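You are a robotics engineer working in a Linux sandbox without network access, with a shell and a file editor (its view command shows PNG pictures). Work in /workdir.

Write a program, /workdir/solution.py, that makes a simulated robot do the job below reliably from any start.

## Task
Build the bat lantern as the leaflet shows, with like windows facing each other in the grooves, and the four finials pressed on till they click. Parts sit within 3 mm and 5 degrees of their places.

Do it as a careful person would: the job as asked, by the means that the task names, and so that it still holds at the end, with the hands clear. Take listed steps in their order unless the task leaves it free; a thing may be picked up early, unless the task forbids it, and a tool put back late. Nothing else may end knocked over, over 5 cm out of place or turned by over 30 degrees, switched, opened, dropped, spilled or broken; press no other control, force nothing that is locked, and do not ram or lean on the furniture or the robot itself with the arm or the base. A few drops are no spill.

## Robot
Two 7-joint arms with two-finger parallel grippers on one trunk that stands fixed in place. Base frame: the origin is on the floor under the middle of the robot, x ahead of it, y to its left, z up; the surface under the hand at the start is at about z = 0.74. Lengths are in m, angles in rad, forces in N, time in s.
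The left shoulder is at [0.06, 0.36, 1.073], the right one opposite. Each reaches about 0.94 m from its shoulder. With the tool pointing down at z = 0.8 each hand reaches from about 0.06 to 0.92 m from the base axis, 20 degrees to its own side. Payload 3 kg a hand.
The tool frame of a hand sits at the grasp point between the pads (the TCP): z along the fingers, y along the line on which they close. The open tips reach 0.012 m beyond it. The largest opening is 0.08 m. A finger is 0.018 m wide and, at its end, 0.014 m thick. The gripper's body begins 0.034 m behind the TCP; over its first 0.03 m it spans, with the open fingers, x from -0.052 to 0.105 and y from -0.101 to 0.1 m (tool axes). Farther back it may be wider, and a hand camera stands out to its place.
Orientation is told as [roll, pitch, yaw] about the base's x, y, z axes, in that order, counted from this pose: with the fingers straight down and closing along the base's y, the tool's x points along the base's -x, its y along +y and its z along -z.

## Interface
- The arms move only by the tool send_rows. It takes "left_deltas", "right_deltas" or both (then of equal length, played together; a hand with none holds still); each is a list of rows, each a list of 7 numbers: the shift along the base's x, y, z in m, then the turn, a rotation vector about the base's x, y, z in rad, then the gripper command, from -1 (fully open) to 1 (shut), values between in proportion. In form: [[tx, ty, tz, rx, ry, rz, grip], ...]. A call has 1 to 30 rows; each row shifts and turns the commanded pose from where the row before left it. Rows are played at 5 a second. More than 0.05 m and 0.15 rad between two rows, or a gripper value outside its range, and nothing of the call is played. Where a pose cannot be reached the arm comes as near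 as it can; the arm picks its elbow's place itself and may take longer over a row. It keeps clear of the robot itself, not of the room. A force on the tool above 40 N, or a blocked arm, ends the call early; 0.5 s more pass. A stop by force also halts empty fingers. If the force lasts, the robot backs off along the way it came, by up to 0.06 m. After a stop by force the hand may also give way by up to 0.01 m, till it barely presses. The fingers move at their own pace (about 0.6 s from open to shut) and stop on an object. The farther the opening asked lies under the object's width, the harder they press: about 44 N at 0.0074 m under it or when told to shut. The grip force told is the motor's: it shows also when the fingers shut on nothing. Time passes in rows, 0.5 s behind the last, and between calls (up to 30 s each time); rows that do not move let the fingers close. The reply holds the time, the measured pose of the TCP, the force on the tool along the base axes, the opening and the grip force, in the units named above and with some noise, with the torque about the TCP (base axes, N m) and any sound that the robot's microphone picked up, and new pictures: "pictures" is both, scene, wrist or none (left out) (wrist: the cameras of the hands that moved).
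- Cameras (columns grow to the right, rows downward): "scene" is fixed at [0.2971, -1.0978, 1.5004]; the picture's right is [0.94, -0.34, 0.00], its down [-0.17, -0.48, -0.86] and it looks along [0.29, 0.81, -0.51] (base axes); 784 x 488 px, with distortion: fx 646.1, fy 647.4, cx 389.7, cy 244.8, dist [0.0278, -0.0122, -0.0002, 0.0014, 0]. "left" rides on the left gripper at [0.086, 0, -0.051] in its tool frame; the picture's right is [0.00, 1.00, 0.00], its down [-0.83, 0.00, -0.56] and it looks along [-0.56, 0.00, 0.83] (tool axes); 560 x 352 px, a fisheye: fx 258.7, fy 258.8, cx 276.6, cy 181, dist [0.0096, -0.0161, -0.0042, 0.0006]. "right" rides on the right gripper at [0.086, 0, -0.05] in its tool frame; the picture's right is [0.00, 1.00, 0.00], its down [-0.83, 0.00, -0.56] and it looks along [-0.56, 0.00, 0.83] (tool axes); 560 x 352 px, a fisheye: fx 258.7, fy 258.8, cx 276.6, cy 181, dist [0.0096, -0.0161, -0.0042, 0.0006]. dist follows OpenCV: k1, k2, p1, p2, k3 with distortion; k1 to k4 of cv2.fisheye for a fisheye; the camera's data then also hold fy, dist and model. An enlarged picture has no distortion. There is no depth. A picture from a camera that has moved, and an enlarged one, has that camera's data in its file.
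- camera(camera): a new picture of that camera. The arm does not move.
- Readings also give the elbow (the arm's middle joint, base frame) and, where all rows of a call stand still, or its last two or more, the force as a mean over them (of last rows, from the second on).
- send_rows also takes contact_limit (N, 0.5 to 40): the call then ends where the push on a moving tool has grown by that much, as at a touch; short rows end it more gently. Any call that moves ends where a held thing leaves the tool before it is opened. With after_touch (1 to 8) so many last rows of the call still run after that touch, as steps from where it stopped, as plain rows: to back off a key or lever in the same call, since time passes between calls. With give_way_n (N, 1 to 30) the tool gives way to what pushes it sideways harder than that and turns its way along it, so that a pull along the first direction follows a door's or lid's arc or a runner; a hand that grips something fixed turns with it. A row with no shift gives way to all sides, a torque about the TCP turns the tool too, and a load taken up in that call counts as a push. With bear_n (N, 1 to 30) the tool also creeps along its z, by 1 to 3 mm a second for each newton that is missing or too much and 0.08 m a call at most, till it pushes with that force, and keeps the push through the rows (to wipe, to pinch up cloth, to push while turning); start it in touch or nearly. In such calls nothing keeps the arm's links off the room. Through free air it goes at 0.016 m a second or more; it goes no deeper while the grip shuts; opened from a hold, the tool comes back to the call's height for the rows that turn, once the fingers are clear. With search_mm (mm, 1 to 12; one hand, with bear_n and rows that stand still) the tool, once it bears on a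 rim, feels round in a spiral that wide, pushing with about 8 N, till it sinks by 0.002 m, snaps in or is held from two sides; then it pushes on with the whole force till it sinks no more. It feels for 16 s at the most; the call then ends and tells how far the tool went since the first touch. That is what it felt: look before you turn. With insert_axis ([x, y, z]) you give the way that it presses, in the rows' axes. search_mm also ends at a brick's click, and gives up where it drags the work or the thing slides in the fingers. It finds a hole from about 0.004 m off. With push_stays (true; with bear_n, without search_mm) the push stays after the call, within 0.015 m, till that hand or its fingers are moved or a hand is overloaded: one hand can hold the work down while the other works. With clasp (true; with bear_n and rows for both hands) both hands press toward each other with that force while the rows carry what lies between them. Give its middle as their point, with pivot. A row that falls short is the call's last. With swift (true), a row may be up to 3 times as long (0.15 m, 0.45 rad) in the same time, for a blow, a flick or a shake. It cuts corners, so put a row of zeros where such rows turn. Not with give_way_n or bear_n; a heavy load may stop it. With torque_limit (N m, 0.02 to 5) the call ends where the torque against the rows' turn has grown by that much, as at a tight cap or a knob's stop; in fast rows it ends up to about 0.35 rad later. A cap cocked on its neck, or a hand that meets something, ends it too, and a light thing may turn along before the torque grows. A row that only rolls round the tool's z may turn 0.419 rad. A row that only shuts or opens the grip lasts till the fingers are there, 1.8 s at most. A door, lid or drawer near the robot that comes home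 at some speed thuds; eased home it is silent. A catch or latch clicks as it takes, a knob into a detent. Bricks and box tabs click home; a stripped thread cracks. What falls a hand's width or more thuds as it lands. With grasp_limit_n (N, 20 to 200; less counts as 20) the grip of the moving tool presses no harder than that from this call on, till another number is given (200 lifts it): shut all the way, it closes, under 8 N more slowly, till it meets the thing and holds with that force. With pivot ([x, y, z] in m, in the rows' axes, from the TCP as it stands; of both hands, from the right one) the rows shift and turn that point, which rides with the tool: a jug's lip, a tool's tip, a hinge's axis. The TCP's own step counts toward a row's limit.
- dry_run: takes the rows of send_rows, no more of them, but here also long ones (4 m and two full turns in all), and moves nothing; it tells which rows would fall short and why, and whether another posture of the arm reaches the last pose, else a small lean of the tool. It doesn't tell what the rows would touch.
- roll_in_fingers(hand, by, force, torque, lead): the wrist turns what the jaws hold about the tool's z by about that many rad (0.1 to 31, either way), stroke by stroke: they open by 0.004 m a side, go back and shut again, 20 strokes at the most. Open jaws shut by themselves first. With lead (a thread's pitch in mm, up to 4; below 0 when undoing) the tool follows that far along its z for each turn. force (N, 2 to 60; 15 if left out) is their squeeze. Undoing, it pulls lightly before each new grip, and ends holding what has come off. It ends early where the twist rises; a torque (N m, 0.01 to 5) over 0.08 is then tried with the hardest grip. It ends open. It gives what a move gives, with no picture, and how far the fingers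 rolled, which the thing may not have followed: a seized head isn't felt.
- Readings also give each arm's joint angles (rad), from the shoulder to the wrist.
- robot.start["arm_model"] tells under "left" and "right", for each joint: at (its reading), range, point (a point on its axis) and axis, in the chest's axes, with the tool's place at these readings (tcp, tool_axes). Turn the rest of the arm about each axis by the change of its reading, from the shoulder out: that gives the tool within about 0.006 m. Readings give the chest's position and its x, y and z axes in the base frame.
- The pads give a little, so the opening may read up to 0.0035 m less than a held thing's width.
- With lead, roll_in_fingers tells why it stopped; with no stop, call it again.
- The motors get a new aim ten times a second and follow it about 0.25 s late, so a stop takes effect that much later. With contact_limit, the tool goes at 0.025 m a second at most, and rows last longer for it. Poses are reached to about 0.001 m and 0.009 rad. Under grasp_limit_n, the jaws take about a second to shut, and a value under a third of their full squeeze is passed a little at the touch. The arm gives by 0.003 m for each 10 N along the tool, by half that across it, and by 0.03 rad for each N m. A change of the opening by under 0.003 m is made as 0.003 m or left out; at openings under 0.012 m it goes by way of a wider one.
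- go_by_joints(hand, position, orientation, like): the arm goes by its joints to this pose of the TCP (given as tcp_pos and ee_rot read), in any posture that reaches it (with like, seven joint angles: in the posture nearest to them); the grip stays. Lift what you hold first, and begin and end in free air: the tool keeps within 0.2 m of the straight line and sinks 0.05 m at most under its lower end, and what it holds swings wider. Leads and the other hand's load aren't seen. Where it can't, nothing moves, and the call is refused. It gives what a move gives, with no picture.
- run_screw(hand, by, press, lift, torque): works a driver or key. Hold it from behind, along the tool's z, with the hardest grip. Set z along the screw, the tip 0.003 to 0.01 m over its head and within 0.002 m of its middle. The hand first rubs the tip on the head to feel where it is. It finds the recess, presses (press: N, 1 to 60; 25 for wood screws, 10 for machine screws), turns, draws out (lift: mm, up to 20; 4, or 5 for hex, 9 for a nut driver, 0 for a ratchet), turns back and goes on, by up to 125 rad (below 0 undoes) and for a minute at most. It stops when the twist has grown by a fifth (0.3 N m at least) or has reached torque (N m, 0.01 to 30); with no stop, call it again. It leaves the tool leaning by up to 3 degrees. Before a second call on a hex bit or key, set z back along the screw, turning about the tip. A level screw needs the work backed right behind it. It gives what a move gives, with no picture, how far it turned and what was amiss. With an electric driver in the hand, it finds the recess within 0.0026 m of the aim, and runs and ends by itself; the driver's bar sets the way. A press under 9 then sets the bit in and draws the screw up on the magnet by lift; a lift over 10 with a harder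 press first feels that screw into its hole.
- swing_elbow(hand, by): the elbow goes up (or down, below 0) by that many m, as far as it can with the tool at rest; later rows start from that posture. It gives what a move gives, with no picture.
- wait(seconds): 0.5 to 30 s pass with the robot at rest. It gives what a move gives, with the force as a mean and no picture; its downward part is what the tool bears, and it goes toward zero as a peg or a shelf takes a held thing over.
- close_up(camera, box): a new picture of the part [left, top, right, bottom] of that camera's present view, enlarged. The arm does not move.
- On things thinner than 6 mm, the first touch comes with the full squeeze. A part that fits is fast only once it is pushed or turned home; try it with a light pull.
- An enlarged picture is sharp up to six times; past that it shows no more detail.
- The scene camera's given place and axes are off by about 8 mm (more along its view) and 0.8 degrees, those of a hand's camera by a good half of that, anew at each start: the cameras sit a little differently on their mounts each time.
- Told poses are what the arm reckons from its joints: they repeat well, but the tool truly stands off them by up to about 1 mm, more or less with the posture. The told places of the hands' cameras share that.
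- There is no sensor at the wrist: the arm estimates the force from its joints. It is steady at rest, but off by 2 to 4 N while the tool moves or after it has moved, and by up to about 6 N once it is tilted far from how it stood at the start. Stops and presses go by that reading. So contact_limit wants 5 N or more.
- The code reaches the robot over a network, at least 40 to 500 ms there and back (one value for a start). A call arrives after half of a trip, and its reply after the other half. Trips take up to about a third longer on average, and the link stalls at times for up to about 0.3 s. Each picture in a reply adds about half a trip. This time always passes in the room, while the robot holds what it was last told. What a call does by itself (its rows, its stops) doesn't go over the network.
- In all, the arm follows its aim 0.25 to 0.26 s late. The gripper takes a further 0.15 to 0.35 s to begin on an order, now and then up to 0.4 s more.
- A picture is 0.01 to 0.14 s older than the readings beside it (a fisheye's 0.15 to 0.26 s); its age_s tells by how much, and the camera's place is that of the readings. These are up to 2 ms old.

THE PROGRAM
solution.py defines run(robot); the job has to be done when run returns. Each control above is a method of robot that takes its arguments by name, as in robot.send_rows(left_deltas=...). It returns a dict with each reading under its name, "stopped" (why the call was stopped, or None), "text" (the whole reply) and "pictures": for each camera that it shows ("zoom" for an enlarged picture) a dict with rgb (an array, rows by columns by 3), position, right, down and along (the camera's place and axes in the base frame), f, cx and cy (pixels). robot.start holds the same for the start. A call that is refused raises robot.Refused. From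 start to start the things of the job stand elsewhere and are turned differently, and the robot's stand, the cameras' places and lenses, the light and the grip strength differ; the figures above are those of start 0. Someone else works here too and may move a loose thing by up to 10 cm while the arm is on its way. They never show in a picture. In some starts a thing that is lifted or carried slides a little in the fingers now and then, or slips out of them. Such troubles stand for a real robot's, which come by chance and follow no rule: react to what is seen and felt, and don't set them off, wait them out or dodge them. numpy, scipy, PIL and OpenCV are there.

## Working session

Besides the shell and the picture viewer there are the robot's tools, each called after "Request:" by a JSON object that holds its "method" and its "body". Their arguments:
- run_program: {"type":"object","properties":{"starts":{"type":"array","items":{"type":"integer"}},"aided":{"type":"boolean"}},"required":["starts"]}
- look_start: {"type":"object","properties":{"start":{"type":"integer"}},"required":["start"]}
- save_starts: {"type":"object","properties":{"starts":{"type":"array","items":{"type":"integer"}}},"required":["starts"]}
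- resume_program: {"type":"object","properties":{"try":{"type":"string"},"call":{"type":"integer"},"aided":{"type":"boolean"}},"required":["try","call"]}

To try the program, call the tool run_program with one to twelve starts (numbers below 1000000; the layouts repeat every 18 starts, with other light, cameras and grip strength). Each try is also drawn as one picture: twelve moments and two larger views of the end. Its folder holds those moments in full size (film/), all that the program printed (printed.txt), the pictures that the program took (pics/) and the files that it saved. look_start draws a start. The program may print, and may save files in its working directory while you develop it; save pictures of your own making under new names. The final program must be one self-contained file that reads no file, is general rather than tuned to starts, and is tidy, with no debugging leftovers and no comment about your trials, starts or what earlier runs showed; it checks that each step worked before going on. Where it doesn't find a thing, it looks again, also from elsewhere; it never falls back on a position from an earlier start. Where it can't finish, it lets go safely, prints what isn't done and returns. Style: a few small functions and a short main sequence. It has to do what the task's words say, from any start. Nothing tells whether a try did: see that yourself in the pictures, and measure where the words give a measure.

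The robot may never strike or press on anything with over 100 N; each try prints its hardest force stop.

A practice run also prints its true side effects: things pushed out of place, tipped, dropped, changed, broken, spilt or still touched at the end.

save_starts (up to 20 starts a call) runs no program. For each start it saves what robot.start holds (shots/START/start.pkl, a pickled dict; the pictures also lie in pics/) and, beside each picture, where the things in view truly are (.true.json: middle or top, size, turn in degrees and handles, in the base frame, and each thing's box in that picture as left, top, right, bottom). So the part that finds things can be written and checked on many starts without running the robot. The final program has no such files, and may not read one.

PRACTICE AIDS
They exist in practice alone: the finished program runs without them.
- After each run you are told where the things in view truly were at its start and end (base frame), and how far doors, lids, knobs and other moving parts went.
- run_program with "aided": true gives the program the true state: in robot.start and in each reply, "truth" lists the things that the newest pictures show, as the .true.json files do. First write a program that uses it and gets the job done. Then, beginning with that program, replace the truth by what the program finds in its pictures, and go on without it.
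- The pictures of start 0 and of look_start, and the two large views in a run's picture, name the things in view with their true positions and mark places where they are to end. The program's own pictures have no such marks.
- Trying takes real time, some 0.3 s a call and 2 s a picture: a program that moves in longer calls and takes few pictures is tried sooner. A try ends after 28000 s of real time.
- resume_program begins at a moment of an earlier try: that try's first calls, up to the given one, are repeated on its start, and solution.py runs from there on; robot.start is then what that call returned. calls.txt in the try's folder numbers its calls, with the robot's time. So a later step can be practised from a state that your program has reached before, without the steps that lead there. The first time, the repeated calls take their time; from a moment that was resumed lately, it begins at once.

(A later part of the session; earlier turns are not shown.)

Request:
{"method": "run_program", "body": {"starts": [0,1,5,6,9,16,13], "aided": true}}

```text
start 0: the program ran to its end; ended at 79 s after 44 calls; force stops 0; side effects: none; picture: runs/007_start0/film.png
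truly, at the start (base frame, m): lantern base middle [0.66, -0.03, 0.754], turned -90.0 degrees; pillar candle middle [0.524, 0.041, 0.775], turned -52.0 degrees; grooved post middle [0.65, 0.205, 0.804], turned -90.0 degrees; bat window middle [0.7, -0.18, 0.791], turned -90.0 degrees; grooved post middle [0.65, 0.135, 0.804], turned -90.0 degrees; bat window middle [0.77, -0.18, 0.791], turned -90.0 degrees; grooved post middle [0.725, 0.205, 0.804], turned -90.0 degrees; star window middle [0.7, -0.29, 0.791], turned -90.0 degrees; grooved post middle [0.725, 0.135, 0.804], turned -90.0 degrees; star window middle [0.77, -0.29, 0.791], turned -90.0 degrees; top frame middle [0.6, -0.18, 0.758], turned -90.0 degrees; lantern roof middle [0.735, -0.401, 0.77], turned -38.0 degrees; finial middle [0.736, 0.24, 0.753], turned 7.0 degrees; finial middle [0.78, 0.047, 0.753], turned -26.0 degrees; finial middle [0.758, 0.131, 0.753], turned -10.0 degrees; finial middle [0.614, 0.181, 0.753], turned -15.0 degrees
truly, at the end (base frame, m): lantern base middle [0.66, -0.03, 0.754], turned -90.0 degrees; pillar candle middle [0.524, 0.041, 0.775], turned -52.0 degrees; grooved post middle [0.65, 0.205, 0.804], turned -90.0 degrees; bat window middle [0.7, -0.18, 0.791], turned -90.0 degrees; grooved post middle [0.65, 0.135, 0.804], turned -90.0 degrees; bat window middle [0.77, -0.18, 0.791], turned -90.0 degrees; grooved post middle [0.725, 0.205, 0.804], turned -90.0 degrees; star window middle [0.7, -0.29, 0.791], turned -90.0 degrees; grooved post middle [0.725, 0.135, 0.804], turned -90.0 degrees; star window middle [0.77, -0.29, 0.791], turned -90.0 degrees; top frame middle [0.6, -0.18, 0.758], turned -90.0 degrees; lantern roof middle [0.735, -0.401, 0.77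], turned -38.0 degrees; finial middle [0.736, 0.24, 0.753], turned 7.0 degrees; finial middle [0.78, 0.047, 0.753], turned -26.0 degrees; finial middle [0.758, 0.131, 0.753], turned -10.0 degrees; finial middle [0.614, 0.181, 0.753], turned -15.0 degrees
err [ 0.12  1.04 -0.06] [-0.0024 -0.0014  0.0018] [-0.8, 0.8, 0.8] [0.421, 0.553, 0.202, 1.724, -0.136, 0.876, 0.421] 12.4
left err [-0.52 -0.06  0.51] [-0.0031 -0.0011 -0.0023] [0.5, -0.8, 1.1] [0.169, 0.599, 0.389, 1.778, -0.216, 0.73, -0.579] 16.3
left err [-0.75 -0.89 -0.55] [0.0013 0.0033 0.0007] [-2.1, -0.3, -0.4] [0.784, 0.611, -0.082, 1.667, -0.188, 0.833, 1.454] 21.5
left err [0.35 0.25 0.18] [ 0.0022 -0.004   0.0026] [-2.6, -0.6, -1.1] [0.454, 0.876, 0.19, 1.154, -0.134, 1.367, 0.115] 25.7
left err [0.36 0.31 0.13] [ 0.0001  0.004  -0.0001] [0.0, -0.1, -0.6] [0.44, 0.393, 0.119, 2.211, -0.272, 0.183, 0.276] 28.9
left err [ 0.05  0.   -0.75] [ 0.002 -0.005  0.   ] [-0.4, 0.2, 0.5] [0.518, 0.12, 0.143, 2.32, -0.033, 0.7, 0.686] 32.1
left err [-0.05  0.   -0.25] [-0.002  0.003 -0.005] [-0.9, 0.8, 0.6] [0.202, 0.449, -0.014, 1.885, 0.01, 0.81, 0.178] 35.7
left err [-0.25  0.   -0.15] [0.    0.004 0.   ] [0.2, -0.1, -0.2] [0.414, 0.761, 0.033, 1.354, -0.026, 1.03, 0.452] 38.6
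left err [-0.05  0.    0.25] [-0.001  0.002  0.007] [0.2, 0.0, 2.2] [0.325, 0.586, 0.019, 1.655, -0.012, 0.901, 0.354] 41.2
left err [-0.05 -0.1  -0.45] [-0.003 -0.003 -0.004] [0.2, -1.6, 0.8] [0.314, 0.192, 0.028, 2.288, -0.005, 0.66, 0.344] 44.0
left err [0.4 0.8 0.2] [ 0.002 -0.004 -0.003] [0.0, -0.5, 1.2] [0.08, -0.435, -0.18, 2.623, -0.094, 0.946, -0.031] 47.2
right err [ 0.   0.4 -0.5] [-0.0019  0.0032 -0.0015] [0.4, 0.6, 0.4] [0.131, 0.089, -0.133, 2.11, 0.01, 1.21, -0.007] 49.3
right err [-0.1 -0.1  0.3] [ 0.0019  0.0002 -0.0025] [0.2, 0.6, 1.0] [0.347, 0.225, 0.07, 1.925, 0.098, 1.232, 0.375] 52.4
right err [ 0.32 -0.94  0.14] [ 0.0019  0.0005 -0.0018] [0.6, -0.5, 1.0] [0.428, 0.459, 0.099, 1.868, -0.058, 0.817, 0.297] 55.2
right err [-0.42 -0.24  0.01] [ 0.0031 -0.0011  0.0003] [-0.5, 0.1, 1.2] [0.166, 0.51, 0.291, 1.899, -0.099, 0.677, -0.731] 58.9
right err [-0.35  0.49 -0.05] [-0.0029  0.0044  0.0039] [-1.1, 0.3, 1.7] [0.831, 0.513, -0.209, 1.848, -0.119, 0.738, 1.342] 64.1
right err [-0.45 -0.35  0.18] [ 0.0009  0.0024 -0.0021] [0.0, -0.4, 0.2] [0.45, 0.742, 0.07, 1.377, -0.051, 1.269, 0.009] 68.3
right err [ 0.36 -0.01  0.03] [ 0.0026 -0.0083 -0.0023] [-0.4, 0.8, 1.0] [0.424, 0.326, 0.065, 2.337, -0.072, 0.105, 0.03] 71.5
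right err [-0.75 -0.4  -0.55] [0.003 0.007 0.003] [1.3, 0.8, 1.6] [0.012, 0.394, -0.086, 1.923, 0.047, 0.833, -0.101] 75.3
right err [ 0.1  0.2 -0.5] [0.002 0.    0.004] [-0.5, -0.8, 2.3] [-0.005, -0.428, -0.096, 2.623, -0.047, 0.944, -0.07] 78.4

start 1: the program ran to its end; ended at 76 s after 44 calls; force stops 0; side effects: none; picture: runs/007_start1/film.png
truly, at the start (base frame, m): lantern base middle [0.66, -0.08, 0.754], turned -90.0 degrees; pillar candle middle [0.683, 0.043, 0.775], turned 108.0 degrees; grooved post middle [0.65, 0.155, 0.804], turned -90.0 degrees; bat window middle [0.699, -0.23, 0.791], turned -90.0 degrees; grooved post middle [0.65, 0.085, 0.804], turned -90.0 degrees; bat window middle [0.769, -0.23, 0.791], turned -90.0 degrees; grooved post middle [0.725, 0.155, 0.804], turned -90.0 degrees; star window middle [0.699, -0.34, 0.791], turned -90.0 degrees; grooved post middle [0.725, 0.085, 0.804], turned -90.0 degrees; star window middle [0.769, -0.34, 0.791], turned -90.0 degrees; top frame middle [0.6, -0.23, 0.758], turned -90.0 degrees; lantern roof middle [0.526, -0.382, 0.771], turned -5.0 degrees; finial middle [0.705, 0.24, 0.753], turned 38.0 degrees; finial middle [0.648, 0.221, 0.753], turned -49.0 degrees; finial middle [0.505, -0.094, 0.747], turned 125.0 degrees; finial middle [0.776, -0.122, 0.753], turned -59.0 degrees
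truly, at the end (base frame, m): lantern base middle [0.66, -0.08, 0.754], turned -90.0 degrees; pillar candle middle [0.683, 0.043, 0.775], turned 108.0 degrees; grooved post middle [0.65, 0.155, 0.804], turned -90.0 degrees; bat window middle [0.699, -0.23, 0.791], turned -90.0 degrees; grooved post middle [0.65, 0.085, 0.804], turned -90.0 degrees; bat window middle [0.769, -0.23, 0.791], turned -90.0 degrees; grooved post middle [0.725, 0.155, 0.804], turned -90.0 degrees; star window middle [0.699, -0.34, 0.791], turned -90.0 degrees; grooved post middle [0.725, 0.085, 0.804], turned -90.0 degrees; star window middle [0.769, -0.34, 0.791], turned -90.0 degrees; top frame middle [0.6, -0.23, 0.758], turned -90.0 degrees; lantern roof middle [0.526, -0.382, 0.771], turned -5.0 degrees; finial middle [0.705, 0.24, 0.753], turned 38.0 degrees; finial middle [0.648, 0.221, 0.753], turned -49.0 degrees; finial middle [0.505, -0.094, 0.747], turned 125.0 degrees; finial middle [0.776, -0.122, 0.753], turned -59.0 degrees

left err [ 0.02  0.64 -0.36] [ 0.0019 -0.0005 -0.0042] [1.0, -1.7, 1.8] [0.546, 0.637, 0.134, 1.574, -0.101, 0.937, 0.45] 12.2
left err [-0.32 -0.36 -0.19] [0.0028 0.0031 0.0005] [-1.3, -1.8, 2.7] [0.304, 0.667, 0.326, 1.646, -0.19, 0.784, -0.534] 15.8
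left err [-1.05 -0.39  0.75] [-0.0007 -0.0042  0.0026] [0.2, 0.8, 1.7] [0.881, 0.71, -0.14, 1.497, -0.129, 0.904, 1.468] 20.8
left err [0.15 0.85 0.78] [-0.0002 -0.0003 -0.0014] [-0.1, -1.2, 3.4] [0.557, 1.038, 0.141, 0.855, -0.094, 1.497, 0.138] 24.7
left err [ 0.46 -0.69 -0.57] [0.0058 0.0007 0.0024] [-0.3, -1.3, 0.5] [0.59, 0.456, 0.044, 2.1, -0.262, 0.234, 0.347] 27.7
left err [-0.45 -0.2   0.55] [ 0.    -0.002  0.   ] [0.6, 0.7, 1.0] [0.482, 0.461, 0.031, 1.799, -0.019, 0.881, 0.52] 30.7
left err [0.15 0.3  0.05] [-0.004 -0.002 -0.002] [-1.0, -0.5, 1.3] [0.237, 0.37, -0.04, 2.014, 0.026, 0.756, 0.18] 33.5
left err [ 0.25 -0.6  -0.25] [ 0.     0.002 -0.002] [0.1, -1.6, 3.3] [0.279, 0.244, -0.024, 2.208, 0.01, 0.691, 0.246] 35.6
left err [-0.65 -0.1   0.75] [0.002 0.002 0.002] [0.7, 0.2, 1.9] [0.735, 0.372, 0.131, 2.03, -0.07, 0.745, 0.908] 39.2
left err [-13.55   2.4   -1.45] [ 0.    -0.003  0.   ] [0.1, -0.8, 3.1] [0.618, 1.244, 0.066, 0.494, -0.065, 1.401, 0.651] 42.2
left err [ 0.  -0.9 -0.1] [ 0.    -0.005  0.002] [0.7, 0.1, 2.6] [0.113, -0.438, -0.209, 2.625, -0.108, 0.944, -0.014] 47.5
right err [ 0.4 -0.1  0.3] [-0.0019 -0.0018 -0.0015] [1.5, -0.4, 2.1] [0.035, 0.086, -0.035, 2.112, 0.002, 1.206, 0.0] 49.5
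right err [-0.7  0.2  0. ] [ 0.0019  0.0002 -0.0005] [0.5, 0.2, 1.8] [0.264, 0.227, 0.161, 1.927, 0.077, 1.229, 0.391] 52.7
right err [-0.38 -0.44  0.04] [-0.0005  0.0019  0.0002] [0.0, 1.1, 0.7] [0.297, 0.401, 0.161, 1.965, -0.087, 0.782, 0.246] 55.3
right err [ 0.38  0.36 -0.49] [ 0.0024 -0.003   0.0011] [0.4, 0.2, 1.5] [0.038, 0.469, 0.34, 1.977, -0.117, 0.651, -0.792] 58.9
right err [ 0.45  0.59 -0.45] [-0.     -0.      0.0039] [-0.2, 0.2, 0.0] [0.686, 0.435, -0.122, 1.972, -0.204, 0.675, 1.34] 63.8
right err [-0.05 -0.55  0.78] [ 0.0024 -0.0002 -0.0041] [0.0, -0.1, 1.1] [0.332, 0.667, 0.136, 1.513, -0.106, 1.211, -0.021] 67.8
right err [-0.04  0.39  0.33] [-0.0013  0.0022 -0.0056] [-0.2, 0.9, -0.9] [0.218, 0.283, 0.187, 2.409, -0.056, 0.093, -0.077] 70.8
right err [ 0.25  0.2  -0.45] [0.    0.    0.007] [0.2, 0.0, 0.6] [-0.084, -0.15, 0.031, 2.67, 0.009, 0.623, -0.066] 74.0
right err [0.4 0.  0.6] [-0.    -0.002 -0.002] [0.6, 1.0, 0.5] [-0.103, -0.426, 0.0, 2.621, 0.0, 0.946, -0.101] 76.1

start 5: the program ran to its end; ended at 71 s after 44 calls; force stops 0; side effects: none; picture: runs/007_start5/film.png
truly, at the start (base frame, m): lantern base middle [0.696, 0.019, 0.754], turned -90.0 degrees; pillar candle middle [0.603, 0.396, 0.772], turned 5.0 degrees; grooved post middle [0.686, 0.254, 0.804], turned -90.0 degrees; bat window middle [0.736, -0.131, 0.791], turned -90.0 degrees; grooved post middle [0.686, 0.184, 0.804], turned -90.0 degrees; bat window middle [0.807, -0.131, 0.791], turned -90.0 degrees; grooved post middle [0.761, 0.254, 0.804], turned -90.0 degrees; star window middle [0.736, -0.241, 0.791], turned -90.0 degrees; grooved post middle [0.761, 0.184, 0.804], turned -90.0 degrees; star window middle [0.807, -0.241, 0.791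], turned -90.0 degrees; top frame middle [0.637, -0.132, 0.758], turned -90.0 degrees; lantern roof middle [0.64, -0.333, 0.771], turned -54.0 degrees; finial middle [0.797, 0.171, 0.753], turned -49.0 degrees; finial middle [0.603, 0.27, 0.753], turned 61.0 degrees; finial middle [0.792, 0.26, 0.753], turned -59.0 degrees; finial middle [0.669, 0.358, 0.753], turned -7.0 degrees
truly, at the end (base frame, m): lantern base middle [0.696, 0.019, 0.754], turned -90.0 degrees; pillar candle middle [0.603, 0.396, 0.772], turned 5.0 degrees; grooved post middle [0.686, 0.254, 0.804], turned -90.0 degrees; bat window middle [0.736, -0.131, 0.791], turned -90.0 degrees; grooved post middle [0.686, 0.184, 0.804], turned -90.0 degrees; bat window middle [0.807, -0.131, 0.791], turned -90.0 degrees; grooved post middle [0.761, 0.254, 0.804], turned -90.0 degrees; star window middle [0.736, -0.241, 0.791], turned -90.0 degrees; grooved post middle [0.761, 0.184, 0.804], turned -90.0 degrees; star window middle [0.807, -0.241, 0.791], turned -90.0 degrees; top frame middle [0.637, -0.132, 0.758], turned -90.0 degrees; lantern roof middle [0.64, -0.333, 0.771], turned -54.0 degrees; finial middle [0.797, 0.171, 0.753], turned -49.0 degrees; finial middle [0.603, 0.27, 0.753], turned 61.0 degrees; finial middle [0.792, 0.26, 0.753], turned -59.0 degrees; finial middle [0.669, 0.358, 0.753], turned -7.0 degrees
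.22 0.44 0.04] [0.0027 0.0024 0.0018] [0.5, -0.3, 0.8] [0.374, 0.567, 0.155, 1.693, -0.108, 0.894, 0.312] 11.6
left err [-0.32 -0.26 -0.09] [-0.0063  0.0019 -0.0037] [-0.7, 1.3, 0.9] [0.119, 0.623, 0.353, 1.728, -0.176, 0.756, -0.7] 15.0
left err [-1.15 -0.69  0.05] [-0.0005 -0.0028  0.0008] [1.0, -0.5, 0.2] [0.737, 0.6, -0.129, 1.691, -0.154, 0.796, 1.349] 19.8
left err [ 0.05  0.55 -0.42] [ 0.007   0.0025 -0.0046] [1.9, -1.8, 0.9] [0.41, 0.909, 0.14, 1.091, -0.122, 1.398, 0.019] 23.5
left err [-0.04 -0.39  0.13] [-0.0024 -0.0004  0.0049] [0.2, -1.1, 0.7] [0.333, 0.407, 0.136, 2.199, -0.157, 0.175, 0.08] 26.3
left err [-0.35  0.1  -0.05] [-0.    -0.004 -0.007] [1.6, -1.2, 0.1] [-0.068, 0.051, -0.005, 2.421, 0.0, 0.667, -0.08] 29.7
left err [-0.15 -0.4  -0.95] [-0.004  0.005  0.003] [-0.4, 1.2, -0.6] [0.195, 0.67, 0.093, 1.517, -0.065, 0.96, 0.309] 32.8
left err [0.55 0.7  0.75] [ 0.001 -0.004  0.005] [0.8, -0.7, 2.0] [0.098, 0.108, 0.082, 2.402, -0.021, 0.628, 0.201] 35.6
left err [-0.25 -0.3  -0.25] [ 0.004  0.001 -0.004] [1.2, -1.3, 0.8] [0.098, 0.593, 0.059, 1.644, -0.047, 0.908, 0.171] 38.2
left err [-0.55  0.7   0.05] [-0.005  0.002 -0.003] [0.9, -2.2, 0.8] [-0.031, 0.25, 0.033, 2.197, -0.003, 0.696, 0.0] 40.6
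left err [ 0.6 -0.5  0.7] [0.003 0.    0.005] [1.8, -1.0, 0.0] [-0.082, -0.426, -0.017, 2.62, -0.012, 0.948, -0.086] 43.1
right err [-0.1 -0.5  0.1] [ 0.      0.0022 -0.003 ] [0.0, -1.4, 0.2] [0.016, 0.086, -0.016, 2.112, 0.002, 1.208, 0.0] 45.1
right err [0.1 0.6 0. ] [ 0.      0.0002 -0.003 ] [0.9, 0.7, 0.5] [0.248, 0.23, 0.178, 1.922, 0.072, 1.232, 0.396] 48.1
right err [-0.08  0.06  0.54] [-0.0031 -0.0039  0.0012] [1.6, 0.4, 0.6] [0.398, 0.623, 0.19, 1.604, -0.145, 0.925, 0.377] 50.6
right err [ 0.48  0.26 -0.59] [ 0.0005 -0.0023  0.0031] [-0.5, -0.2, -1.3] [0.154, 0.679, 0.382, 1.644, -0.23, 0.791, -0.621] 54.0
right err [-0.25  0.49  0.25] [ 0.0027  0.0005 -0.0028] [-0.1, -0.8, 0.2] [0.744, 0.67, -0.091, 1.567, -0.166, 0.859, 1.393] 58.8
right err [-0.45  0.15 -0.22] [0.004  0.0008 0.0024] [0.8, -0.4, -1.2] [0.445, 1.012, 0.176, 0.909, -0.138, 1.473, 0.061] 62.5
right err [ 0.86 -0.61 -0.27] [ 0.0054  0.0037 -0.0011] [-0.2, 0.5, -0.4] [0.372, 0.449, 0.147, 2.124, -0.225, 0.213, 0.183] 65.4
right err [-0.35 -0.4   0.55] [-0.002 -0.002  0.007] [-0.4, -0.3, -1.0] [0.014, 0.143, 0.037, 2.293, -0.012, 0.703, 0.052] 68.5
right err [-0.1  1.1 -0.5] [-0.004  0.     0.   ] [0.5, 0.5, 1.4] [-0.058, -0.426, -0.04, 2.623, -0.024, 0.942, -0.079] 70.9

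start 6: the program ran to its end; ended at 61 s after 44 calls; force stops 0; side effects: none; picture: runs/007_start6/film.png
truly, at the start (base frame, m): lantern base middle [0.626, 0.048, 0.754], turned -93.0 degrees; pillar candle middle [0.682, 0.339, 0.775], turned -109.0 degrees; grooved post middle [0.626, 0.283, 0.804], turned -93.0 degrees; bat window middle [0.658, -0.103, 0.791], turned -93.0 degrees; grooved post middle [0.623, 0.213, 0.804], turned -93.0 degrees; bat window middle [0.728, -0.107, 0.791], turned -93.0 degrees; grooved post middle [0.701, 0.28, 0.804], turned -93.0 degrees; star window middle [0.653, -0.213, 0.791], turned -93.0 degrees; grooved post middle [0.698, 0.21, 0.804], turned -93.0 degrees; star window middle [0.724, -0.216, 0.791], turned -93.0 degrees; top frame middle [0.559, -0.099, 0.758], turned -93.0 degrees; lantern roof middle [0.513, -0.221, 0.771], turned -110.0 degrees; finial middle [0.547, 0.038, 0.753], turned 48.0 degrees; finial middle [0.748, 0.276, 0.753], turned -108.0 degrees; finial middle [0.512, 0.041, 0.753], turned -44.0 degrees; finial middle [0.593, 0.358, 0.753], turned 4.0 degrees
truly, at the end (base frame, m): lantern base middle [0.626, 0.048, 0.754], turned -93.0 degrees; pillar candle middle [0.682, 0.339, 0.775], turned -109.0 degrees; grooved post middle [0.626, 0.283, 0.804], turned -93.0 degrees; bat window middle [0.658, -0.103, 0.791], turned -93.0 degrees; grooved post middle [0.623, 0.213, 0.804], turned -93.0 degrees; bat window middle [0.728, -0.107, 0.791], turned -93.0 degrees; grooved post middle [0.701, 0.28, 0.804], turned -93.0 degrees; star window middle [0.653, -0.213, 0.791], turned -93.0 degrees; grooved post middle [0.698, 0.21, 0.804], turned -93.0 degrees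; star window middle [0.724, -0.216, 0.791], turned -93.0 degrees; top frame middle [0.559, -0.099, 0.758], turned -93.0 degrees; lantern roof middle [0.513, -0.221, 0.771], turned -110.0 degrees; finial middle [0.547, 0.038, 0.753], turned 48.0 degrees; finial middle [0.748, 0.276, 0.753], turned -108.0 degrees; finial middle [0.512, 0.041, 0.753], turned -44.0 degrees; finial middle [0.593, 0.358, 0.753], turned 4.0 degrees
0.64] [-0.0025 -0.0014 -0.0022] [-0.7, 0.3, 0.4] [-0.119, 0.449, 0.674, 2.018, -0.387, 0.798, 0.517] 10.5
left err [ 0.68  0.34 -0.09] [-0.0003 -0.0001  0.0017] [-0.4, -0.6, 1.8] [-0.372, 0.583, 0.836, 2.026, -0.545, 0.702, -0.44] 13.4
left err [-0.05 -0.19  0.65] [ 0.0005  0.0028 -0.0035] [-0.8, 0.6, 0.3] [0.264, 0.442, 0.401, 1.986, -0.524, 0.75, 1.62] 17.6
left err [ 0.45 -0.55 -0.12] [ 0.0028 -0.0009 -0.0011] [-3.3, -0.5, 0.1] [0.003, 0.724, 0.632, 1.578, -0.422, 1.237, 0.229] 20.9
left err [-0.54  0.41  0.03] [-0.0064  0.002   0.0011] [2.5, 0.3, 1.1] [-0.14, 0.307, 0.531, 2.417, -0.726, 0.124, 0.527] 23.1
left err [-0.35 -0.4  -0.85] [-0.002 -0.002 -0.004] [-0.9, -0.5, 0.5] [-0.611, 0.309, 0.663, 2.133, -0.267, 0.778, 0.218] 25.5
left err [0.45 0.2  0.15] [ 0.003 -0.002  0.004] [0.2, 0.3, -0.2] [-0.161, 0.307, 0.801, 2.241, -0.346, 0.712, 0.885] 28.4
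left err [ 0.15 -0.5   0.05] [ 0.002  0.003 -0.002] [-1.1, -0.3, 0.3] [-0.408, 0.552, 0.599, 1.841, -0.398, 0.873, 0.38] 31.0
left err [-0.05 -0.2   0.15] [0.002 0.    0.001] [-0.3, 0.0, 0.3] [-0.176, 0.215, 0.843, 2.351, -0.264, 0.663, 0.866] 33.8
left err [-0.05 -0.1   0.25] [-0.004  0.    -0.002] [-0.9, -1.5, 0.8] [-0.567, 0.077, 0.565, 2.464, -0.066, 0.614, 0.051] 36.7
left err [ 0.3 -0.7 -0.3] [-0.002 -0.002 -0.002] [-1.1, -0.1, -0.5] [-0.604, -0.482, 0.492, 2.616, 0.271, 0.972, -0.316] 38.3
right err [ 0.   0.1 -0.4] [-0.0029 -0.0018 -0.0032] [-0.2, -0.6, 0.9] [0.016, 0.086, -0.016, 2.114, -0.002, 1.204, 0.003] 40.1
right err [0.6 0.4 0.8] [0.0019 0.0032 0.0025] [0.9, 0.4, 0.2] [0.246, 0.232, 0.178, 1.918, 0.072, 1.237, 0.389] 42.3
right err [-0.38 -0.34 -0.66] [-0.0025  0.0014  0.0022] [-0.5, 0.0, 0.6] [0.449, 0.51, 0.225, 1.799, -0.147, 0.85, 0.478] 44.3
right err [ 0.38 -0.44  0.31] [ 0.005  -0.0018 -0.0027] [-0.2, -0.2, 1.4] [0.194, 0.552, 0.405, 1.866, -0.22, 0.688, -0.52] 47.2
right err [ 0.35 -0.11  0.55] [ 0.0057 -0.0004  0.0028] [0.8, 0.4, 1.9] [0.813, 0.569, -0.058, 1.733, -0.213, 0.81, 1.52] 51.4
right err [ 0.35 -0.25 -0.02] [-0.005  -0.001   0.0016] [-0.2, 0.7, 1.3] [0.471, 0.806, 0.213, 1.285, -0.136, 1.314, 0.168] 54.7
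right err [-0.64 -0.01  0.03] [ 0.0035  0.0014 -0.0052] [-0.6, -0.3, 0.3] [0.522, 0.356, 0.084, 2.272, -0.353, 0.157, 0.415] 56.9
right err [0.35 0.   0.15] [0.    0.    0.003] [-1.1, -0.5, 0.6] [0.258, -0.124, 0.08, 2.639, 0.017, 0.627, 0.318] 59.1
right err [-0.1 -0.2  0.4] [0.002 0.    0.003] [0.6, 0.5, -0.6] [0.059, -0.433, -0.161, 2.621, -0.08, 0.948, -0.044] 61.2

start 9: the program ran to its end; ended at 72 s after 44 calls; force stops 0; side effects: none; picture: runs/007_start9/film.png
truly, at the start (base frame, m): lantern base middle [0.589, -0.114, 0.754], turned -97.0 degrees; pillar candle middle [0.704, 0.199, 0.775], turned 176.0 degrees; grooved post middle [0.606, 0.121, 0.804], turned -97.0 degrees; bat window middle [0.611, -0.267, 0.791], turned -97.0 degrees; grooved post middle [0.598, 0.051, 0.804], turned -97.0 degrees; bat window middle [0.681, -0.275, 0.791], turned -97.0 degrees; grooved post middle [0.681, 0.112, 0.804], turned -97.0 degrees; star window middle [0.598, -0.376, 0.791], turned -97.0 degrees; grooved post middle [0.673, 0.043, 0.804], turned -97.0 degrees; star window middle [0.668, -0.385, 0.791], turned -97.0 degrees; top frame middle [0.513, -0.256, 0.758], turned -97.0 degrees; lantern roof middle [0.401, -0.354, 0.769], turned 79.0 degrees; finial middle [0.517, -0.008, 0.753], turned -72.0 degrees; finial middle [0.762, 0.098, 0.753], turned -23.0 degrees; finial middle [0.667, -0.167, 0.753], turned -56.0 degrees; finial middle [0.645, 0.237, 0.753], turned 13.0 degrees
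truly, at the end (base frame, m): lantern base middle [0.589, -0.114, 0.754], turned -97.0 degrees; pillar candle middle [0.704, 0.199, 0.775], turned 176.0 degrees; grooved post middle [0.606, 0.121, 0.804], turned -97.0 degrees; bat window middle [0.611, -0.267, 0.791], turned -97.0 degrees; grooved post middle [0.598, 0.051, 0.804], turned -97.0 degrees; bat window middle [0.681, -0.275, 0.791], turned -97.0 degrees; grooved post middle [0.681, 0.112, 0.804], turned -97.0 degrees; star window middle [0.598, -0.376, 0.791], turned -97.0 degrees; grooved post middle [0.673, 0.043, 0.804], turned -97.0 degrees; star window middle [0.668, -0.385, 0.791], turned -97.0 degrees; top frame middle [0.513, -0.256, 0.758], turned -97.0 degrees; lantern roof middle [0.401, -0.354, 0.769], turned 79.0 degrees; finial middle [0.517, -0.008, 0.753], turned -72.0 degrees; finial middle [0.762, 0.098, 0.753], turned -23.0 degrees; finial middle [0.667, -0.167, 0.753], turned -56.0 degrees; finial middle [0.645, 0.237, 0.753], turned 13.0 degrees
] [-0.0019  0.0046  0.0018] [0.7, 0.6, -0.9] [0.578, 0.548, 0.209, 1.731, -0.136, 0.876, 0.585] 11.6
left err [-0.22  0.94 -0.69] [-0.0026  0.0033 -0.0027] [1.9, 1.5, 0.1] [0.326, 0.572, 0.389, 1.829, -0.229, 0.698, -0.403] 14.9
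left err [-0.25  0.81 -1.05] [ 0.0029  0.0044 -0.0029] [0.7, 0.6, -0.5] [0.929, 0.641, -0.066, 1.607, -0.192, 0.892, 1.604] 19.6
left err [-0.25 -1.05 -0.12] [ 0.001  -0.0021  0.0031] [0.7, 0.8, -0.4] [0.579, 0.853, 0.216, 1.203, -0.115, 1.339, 0.262] 23.3
left err [-0.04 -0.19  0.33] [-0.0027 -0.0047  0.0016] [1.0, 0.9, -1.0] [0.705, 0.384, 0.028, 2.21, -0.435, 0.202, 0.618] 26.0
left err [ 0.25 -0.2  -0.35] [ 0.     0.009 -0.002] [1.0, 0.6, -1.4] [0.22, 0.361, 0.049, 1.96, -0.021, 0.831, 0.278] 29.1
left err [-0.15  0.4  -0.25] [-0.002 -0.007  0.002] [1.6, 1.1, -1.6] [0.534, 0.23, 0.206, 2.238, -0.08, 0.675, 0.798] 32.0
left err [-0.15  0.    0.05] [ 0.     0.    -0.004] [1.5, 1.8, -0.2] [0.307, 0.635, 0.094, 1.574, -0.07, 0.935, 0.421] 35.0
left err [-0.55  0.   -0.65] [ 0.004  0.002 -0.001] [0.8, 0.4, 1.3] [0.674, 0.88, 0.136, 1.155, -0.119, 1.119, 0.813] 38.2
left err [-0.25  0.    0.95] [0.    0.    0.005] [0.4, -0.5, 0.5] [0.192, 0.223, 0.037, 2.236, -0.012, 0.682, 0.241] 42.0
left err [0.  0.1 0.7] [-0.003  0.004 -0.005] [0.8, 1.3, -0.5] [0.023, -0.428, -0.124, 2.618, -0.059, 0.953, -0.061] 44.7
right err [-0.3  0.   0. ] [ 0.0029  0.0012 -0.0028] [0.8, -1.6, 1.5] [0.007, 0.086, -0.009, 2.112, 0.005, 1.208, -0.002] 46.6
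right err [-0.2  0.2  0.2] [-0.0019  0.0022  0.0005] [0.9, -1.1, 0.0] [0.241, 0.232, 0.185, 1.922, 0.068, 1.236, 0.396] 49.5
right err [ 0.32 -0.54 -0.16] [ 0.001  -0.0039  0.0002] [0.5, -1.3, -0.3] [0.255, 0.206, 0.194, 2.269, -0.066, 0.668, 0.234] 51.8
right err [-0.42  0.26  0.81] [-0.0013  0.0015  0.0024] [-0.3, 0.2, 1.5] [0.031, 0.272, 0.323, 2.274, -0.009, 0.546, -0.878] 55.1
right err [-0.85  1.49 -1.05] [-0.0044  0.0006 -0.0039] [0.9, -1.2, 0.1] [0.62, 0.246, -0.037, 2.262, -0.314, 0.588, 1.456] 60.0
right err [ 0.65 -0.85 -0.72] [ 0.0017  0.0029 -0.0003] [1.0, -0.6, 0.1] [0.29, 0.445, 0.161, 1.888, -0.098, 1.063, -0.021] 63.6
right err [-0.14 -0.71  0.73] [-0.0008  0.0013 -0.0016] [1.2, -0.3, -0.2] [0.133, 0.122, 0.298, 2.669, 0.143, -0.007, -0.243] 66.4
right err [-0.15  0.7  -0.85] [ 0.002  0.002 -0.   ] [0.9, -1.5, -0.4] [-0.387, -0.632, 0.546, 3.032, 0.48, 0.73, -0.304] 69.4
right err [ 0.2 -0.8  0. ] [0.    0.002 0.   ] [0.6, -0.4, 0.6] [-0.583, -0.473, 0.468, 2.613, 0.251, 0.974, -0.304] 71.5

start 16: the program ran to its end; ended at 80 s after 44 calls; force stops 0; side effects: none; picture: runs/007_start16/film.png
truly, at the start (base frame, m): lantern base middle [0.66, -0.13, 0.754], turned -90.0 degrees; pillar candle middle [0.477, -0.064, 0.755], turned 89.0 degrees; grooved post middle [0.65, 0.105, 0.804], turned -90.0 degrees; bat window middle [0.699, -0.28, 0.791], turned -90.0 degrees; grooved post middle [0.65, 0.035, 0.804], turned -90.0 degrees; bat window middle [0.769, -0.28, 0.791], turned -90.0 degrees; grooved post middle [0.725, 0.105, 0.804], turned -90.0 degrees; star window middle [0.699, -0.39, 0.791], turned -90.0 degrees; grooved post middle [0.725, 0.035, 0.804], turned -90.0 degrees; star window middle [0.769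, -0.39, 0.791], turned -90.0 degrees; top frame middle [0.6, -0.28, 0.758], turned -90.0 degrees; lantern roof middle [0.627, -0.447, 0.771], turned -127.0 degrees; finial middle [0.805, -0.045, 0.753], turned 52.0 degrees; finial middle [0.727, -0.037, 0.753], turned 19.0 degrees; finial middle [0.665, 0.222, 0.753], turned -85.0 degrees; finial middle [0.538, -0.173, 0.753], turned 21.0 degrees
truly, at the end (base frame, m): lantern base middle [0.66, -0.13, 0.754], turned -90.0 degrees; pillar candle middle [0.477, -0.064, 0.755], turned 89.0 degrees; grooved post middle [0.65, 0.105, 0.804], turned -90.0 degrees; bat window middle [0.699, -0.28, 0.791], turned -90.0 degrees; grooved post middle [0.65, 0.035, 0.804], turned -90.0 degrees; bat window middle [0.769, -0.28, 0.791], turned -90.0 degrees; grooved post middle [0.725, 0.105, 0.804], turned -90.0 degrees; star window middle [0.699, -0.39, 0.791], turned -90.0 degrees; grooved post middle [0.725, 0.035, 0.804], turned -90.0 degrees; star window middle [0.769, -0.39, 0.791], turned -90.0 degrees; top frame middle [0.6, -0.28, 0.758], turned -90.0 degrees; lantern roof middle [0.627, -0.447, 0.771], turned -127.0 degrees; finial middle [0.805, -0.045, 0.753], turned 52.0 degrees; finial middle [0.727, -0.037, 0.753], turned 19.0 degrees; finial middle [0.665, 0.222, 0.753], turned -85.0 degrees; finial middle [0.538, -0.173, 0.753], turned 21.0 degrees
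0.24 0.44] [-0.0054 -0.0048  0.0038] [1.0, -0.7, -0.3] [0.66, 0.738, 0.068, 1.396, -0.052, 1.004, 0.48] 12.6
left err [-0.62  0.74  0.41] [ 0.008  -0.0024 -0.0048] [0.4, -2.0, -0.3] [0.435, 0.74, 0.257, 1.503, -0.162, 0.84, -0.503] 16.3
left err [ 0.85 -0.49  0.25] [-0.0029 -0.0045 -0.0008] [0.5, -0.2, -0.6] [0.949, 0.85, -0.188, 1.258, -0.059, 1.012, 1.468] 21.4
left err [-8.95 -4.65 -0.22] [ 0.0015 -0.0685  0.166 ] [0.5, -0.8, 0.8] [0.674, 1.258, 0.061, 0.459, -0.026, 1.609, 0.344] 24.9
left err [-1.24 -0.39 -0.17] [ 0.0014 -0.0014 -0.0027] [0.4, -0.6, -0.2] [0.735, 0.52, -0.033, 1.984, -0.185, 0.281, 0.351] 28.2
left err [0.15 0.1  0.85] [ 0.     0.002 -0.002] [1.6, -1.1, 0.2] [0.883, 0.253, -0.021, 2.183, 0.01, 0.705, 0.853] 31.4
left err [ 0.05  0.1  -0.35] [ 0.     0.002 -0.002] [-0.9, -0.7, 0.7] [0.553, 1.129, -0.058, 0.7, 0.056, 1.314, 0.513] 35.2
left err [-0.35  0.    0.15] [-0.002  0.001  0.005] [-0.4, 0.1, -0.1] [0.618, 0.738, -0.059, 1.398, 0.049, 1.007, 0.555] 37.6
left err [ 0.75 -0.2   0.35] [0.002 0.002 0.003] [0.8, 0.0, 0.1] [0.415, 0.288, -0.173, 2.143, 0.072, 0.716, 0.201] 41.0
left err [-0.45  0.    0.05] [-0.    -0.002 -0.002] [0.3, -0.4, 0.0] [0.899, 0.578, 0.0, 1.672, -0.002, 0.892, 0.899] 45.1
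left err [-0.7  0.  -1.2] [-0.002 -0.002 -0.002] [1.8, -1.3, -0.7] [0.349, -0.471, -0.443, 2.621, -0.239, 0.963, 0.086] 49.8
right err [ 0.1 -0.6 -0.4] [ 0.0029  0.0002 -0.0008] [0.5, 0.6, 1.1] [-0.003, 0.086, 0.002, 2.112, 0.002, 1.206, -0.003] 51.9
right err [0.1 0.3 1.4] [ 0.      0.0002 -0.003 ] [0.6, -0.9, 0.5] [0.232, 0.229, 0.195, 1.923, 0.068, 1.234, 0.4] 55.2
right err [ 0.02 -0.14 -0.56] [-0.0014 -0.0024 -0.0038] [0.9, -0.8, 0.6] [0.211, 0.351, 0.169, 2.049, -0.089, 0.747, 0.176] 57.9
right err [-0.22 -0.24 -0.49] [-0.0011 -0.0038  0.0029] [1.7, -0.4, 1.4] [-0.044, 0.428, 0.342, 2.044, -0.096, 0.632, -0.885] 61.5
right err [-0.45 -0.11  0.35] [ 0.0044 -0.0006 -0.0024] [0.1, -1.3, 0.3] [0.599, 0.365, -0.106, 2.084, -0.229, 0.62, 1.295] 66.6
right err [-0.45  0.15 -0.72] [-0.0025  0.0005  0.0059] [0.7, 0.0, 1.6] [0.265, 0.606, 0.134, 1.62, -0.124, 1.168, -0.082] 70.8
right err [-0.84  0.39  0.53] [ 0.0054  0.0037 -0.0011] [1.9, -0.3, 0.6] [0.045, 0.248, 0.291, 2.47, 0.105, 0.077, -0.309] 73.9
right err [-0.35  0.   -0.65] [-0.002 -0.001 -0.004] [-2.1, 0.7, 1.4] [-0.176, 0.129, 0.009, 2.318, -0.003, 0.691, -0.162] 77.2
right err [0.2 0.6 0.7] [0.    0.    0.007] [0.7, 0.5, 2.8] [-0.138, -0.428, 0.035, 2.621, 0.019, 0.948, -0.122] 79.9

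start 13: the program ran to its end; ended at 78 s after 44 calls; force stops 0; side effects: none; picture: runs/007_start13/film.png
truly, at the start (base frame, m): lantern base middle [0.708, -0.058, 0.754], turned -90.0 degrees; pillar candle middle [0.822, -0.047, 0.775], turned 131.0 degrees; grooved post middle [0.697, 0.177, 0.804], turned -90.0 degrees; bat window middle [0.748, -0.208, 0.791], turned -90.0 degrees; grooved post middle [0.698, 0.107, 0.804], turned -90.0 degrees; bat window middle [0.819, -0.207, 0.791], turned -90.0 degrees; grooved post middle [0.772, 0.177, 0.804], turned -90.0 degrees; star window middle [0.749, -0.318, 0.791], turned -90.0 degrees; grooved post middle [0.773, 0.107, 0.804], turned -90.0 degrees; star window middle [0.819, -0.317, 0.791], turned -90.0 degrees; top frame middle [0.649, -0.208, 0.758], turned -90.0 degrees; lantern roof middle [0.702, -0.33, 0.771], turned 92.0 degrees; finial middle [0.6, 0.224, 0.753], turned 52.0 degrees; finial middle [0.809, 0.013, 0.753], turned 29.0 degrees; finial middle [0.727, 0.282, 0.753], turned 51.0 degrees; finial middle [0.823, 0.217, 0.753], turned -37.0 degrees
truly, at the end (base frame, m): lantern base middle [0.708, -0.058, 0.754], turned -90.0 degrees; pillar candle middle [0.822, -0.047, 0.775], turned 131.0 degrees; grooved post middle [0.697, 0.177, 0.804], turned -90.0 degrees; bat window middle [0.748, -0.208, 0.791], turned -90.0 degrees; grooved post middle [0.698, 0.107, 0.804], turned -90.0 degrees; bat window middle [0.819, -0.207, 0.791], turned -90.0 degrees; grooved post middle [0.772, 0.177, 0.804], turned -90.0 degrees; star window middle [0.749, -0.318, 0.791], turned -90.0 degrees; grooved post middle [0.773, 0.107, 0.804], turned -90.0 degrees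; star window middle [0.819, -0.317, 0.791], turned -90.0 degrees; top frame middle [0.649, -0.208, 0.758], turned -90.0 degrees; lantern roof middle [0.702, -0.33, 0.771], turned 92.0 degrees; finial middle [0.6, 0.224, 0.753], turned 52.0 degrees; finial middle [0.809, 0.013, 0.753], turned 29.0 degrees; finial middle [0.727, 0.282, 0.753], turned 51.0 degrees; finial middle [0.823, 0.217, 0.753], turned -37.0 degrees
6  0.0018] [-1.0, -0.5, 0.0] [0.478, 0.73, 0.15, 1.419, -0.113, 1.005, 0.391] 12.5
left err [0.48 0.64 0.31] [-0.0002 -0.0032 -0.002 ] [1.3, 0.4, 1.2] [0.25, 0.757, 0.339, 1.494, -0.216, 0.848, -0.595] 16.2
left err [ 0.25 -0.09  0.55] [ 0.0012 -0.0016  0.0051] [-0.7, 1.1, 1.5] [0.796, 0.785, -0.126, 1.367, -0.122, 0.948, 1.393] 21.3
left err [-7.65 -4.85 -0.22] [ 0.0004 -0.052   0.1223] [1.5, -0.9, -2.7] [0.553, 1.269, 0.106, 0.438, -0.087, 1.635, 0.199] 25.1
left err [-0.34  0.71 -0.17] [-0.0002 -0.0004  0.0036] [-0.9, 0.9, 2.3] [0.536, 0.508, 0.037, 2.012, -0.133, 0.257, 0.168] 28.3
left err [-8.35  1.5  -2.95] [-0.0052 -0.0189 -0.026 ] [-1.7, 0.5, -0.4] [0.532, 1.218, -0.023, 0.49, 0.017, 1.414, 0.496] 31.3
left err [-0.35  0.    0.45] [ 0.002 -0.002 -0.003] [1.5, -1.0, 1.5] [0.375, 0.127, -0.099, 2.379, 0.017, 0.635, 0.258] 35.4
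left err [ 0.75 -0.2  -0.55] [-0.004  0.005 -0.003] [-1.6, 0.4, 0.0] [0.475, 0.946, -0.023, 1.028, 0.024, 1.171, 0.449] 38.9
left err [ 0.15 -0.5   1.05] [ 0.002 -0.003  0.002] [1.0, -0.1, -0.3] [0.209, 0.407, -0.086, 1.953, 0.045, 0.78, 0.099] 42.4
left err [-0.35  0.1  -0.05] [ 0.002 -0.003  0.002] [0.3, 0.2, 1.4] [0.274, 0.712, -0.096, 1.443, 0.073, 0.986, 0.162] 44.8
left err [-0.3 -0.3 -0.3] [ 0.002  0.003 -0.   ] [1.3, -0.5, -1.5] [0.119, -0.435, -0.215, 2.62, -0.113, 0.953, -0.012] 48.6
right err [ 0.6  0.1 -0.2] [ 0.001  -0.0038 -0.0023] [-0.9, -1.3, -1.6] [0.016, 0.086, -0.016, 2.112, 0.003, 1.203, -0.002] 50.7
right err [0.  0.  0.3] [ 0.0019  0.0052 -0.0025] [-0.7, -1.9, -1.2] [0.246, 0.232, 0.178, 1.922, 0.075, 1.236, 0.394] 53.8
right err [-0.28 -0.24 -0.26] [-0.0019 -0.0005  0.0002] [-0.1, -1.0, -1.1] [0.302, 0.546, 0.168, 1.733, -0.115, 0.873, 0.257] 56.5
right err [ 0.28 -0.24  0.11] [0.002  0.0046 0.0008] [-0.8, -0.3, -0.8] [0.047, 0.614, 0.361, 1.74, -0.176, 0.761, -0.756] 60.1
right err [ 0.55  0.29 -0.15] [-0.0072  0.0051 -0.0019] [-1.2, -0.7, 0.0] [0.668, 0.572, -0.119, 1.738, -0.166, 0.775, 1.299] 65.2
right err [-0.35 -0.05 -0.22] [ 0.0061  0.0031 -0.0033] [-1.5, -0.5, -0.7] [0.344, 0.871, 0.148, 1.161, -0.127, 1.365, -0.026] 69.2
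right err [0.56 0.39 0.43] [-0.0033 -0.0036  0.0056] [0.3, 1.6, -1.2] [0.223, 0.396, 0.18, 2.22, -0.12, 0.168, -0.037] 72.3
right err [-0.15  0.2  -0.25] [-0.004  0.    -0.002] [0.2, -0.1, -2.5] [0.021, 0.304, 0.031, 2.061, -0.019, 0.777, 0.066] 75.3
right err [ 0.   0.  -0.3] [ 0.002 -0.002  0.   ] [-0.9, -0.8, -1.7] [-0.059, -0.428, -0.044, 2.623, -0.019, 0.942, -0.086] 78.1
```

```bash
cd /workdir; ls runs/*; df -h . | tail -1
```

```text
runs/002_start0:
calls.txt
film
film.png
pics
printed.txt
solution.py

runs/003_start0:
calls.txt
film
film.png
pics
printed.txt
solution.py

runs/004_start0:
calls.txt
film
film.png
pics
printed.txt
solution.py

runs/005_start0:
calls.txt
film
film.png
pics
printed.txt
solution.py

runs/006_start0:
calls.txt
film
film.png
pics
printed.txt
solution.py

runs/007_start0:
calls.txt
data.pkl
film
film.png
pics
printed.txt
solution.py

runs/007_start1:
calls.txt
data.pkl
film
film.png
pics
printed.txt
solution.py

runs/007_start13:
calls.txt
data.pkl
film
film.png
pics
printed.txt
solution.py

runs/007_start16:
calls.txt
data.pkl
film
film.png
pics
printed.txt
solution.py

runs/007_start5:
calls.txt
data.pkl
film
film.png
pics
printed.txt
solution.py

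runs/007_start6:
calls.txt
data.pkl
film
film.png
pics
printed.txt
solution.py

runs/007_start9:
calls.txt
data.pkl
film
film.png
pics
printed.txt
solution.py
/dev/vda        252G  1.7G   80G   3% /
```

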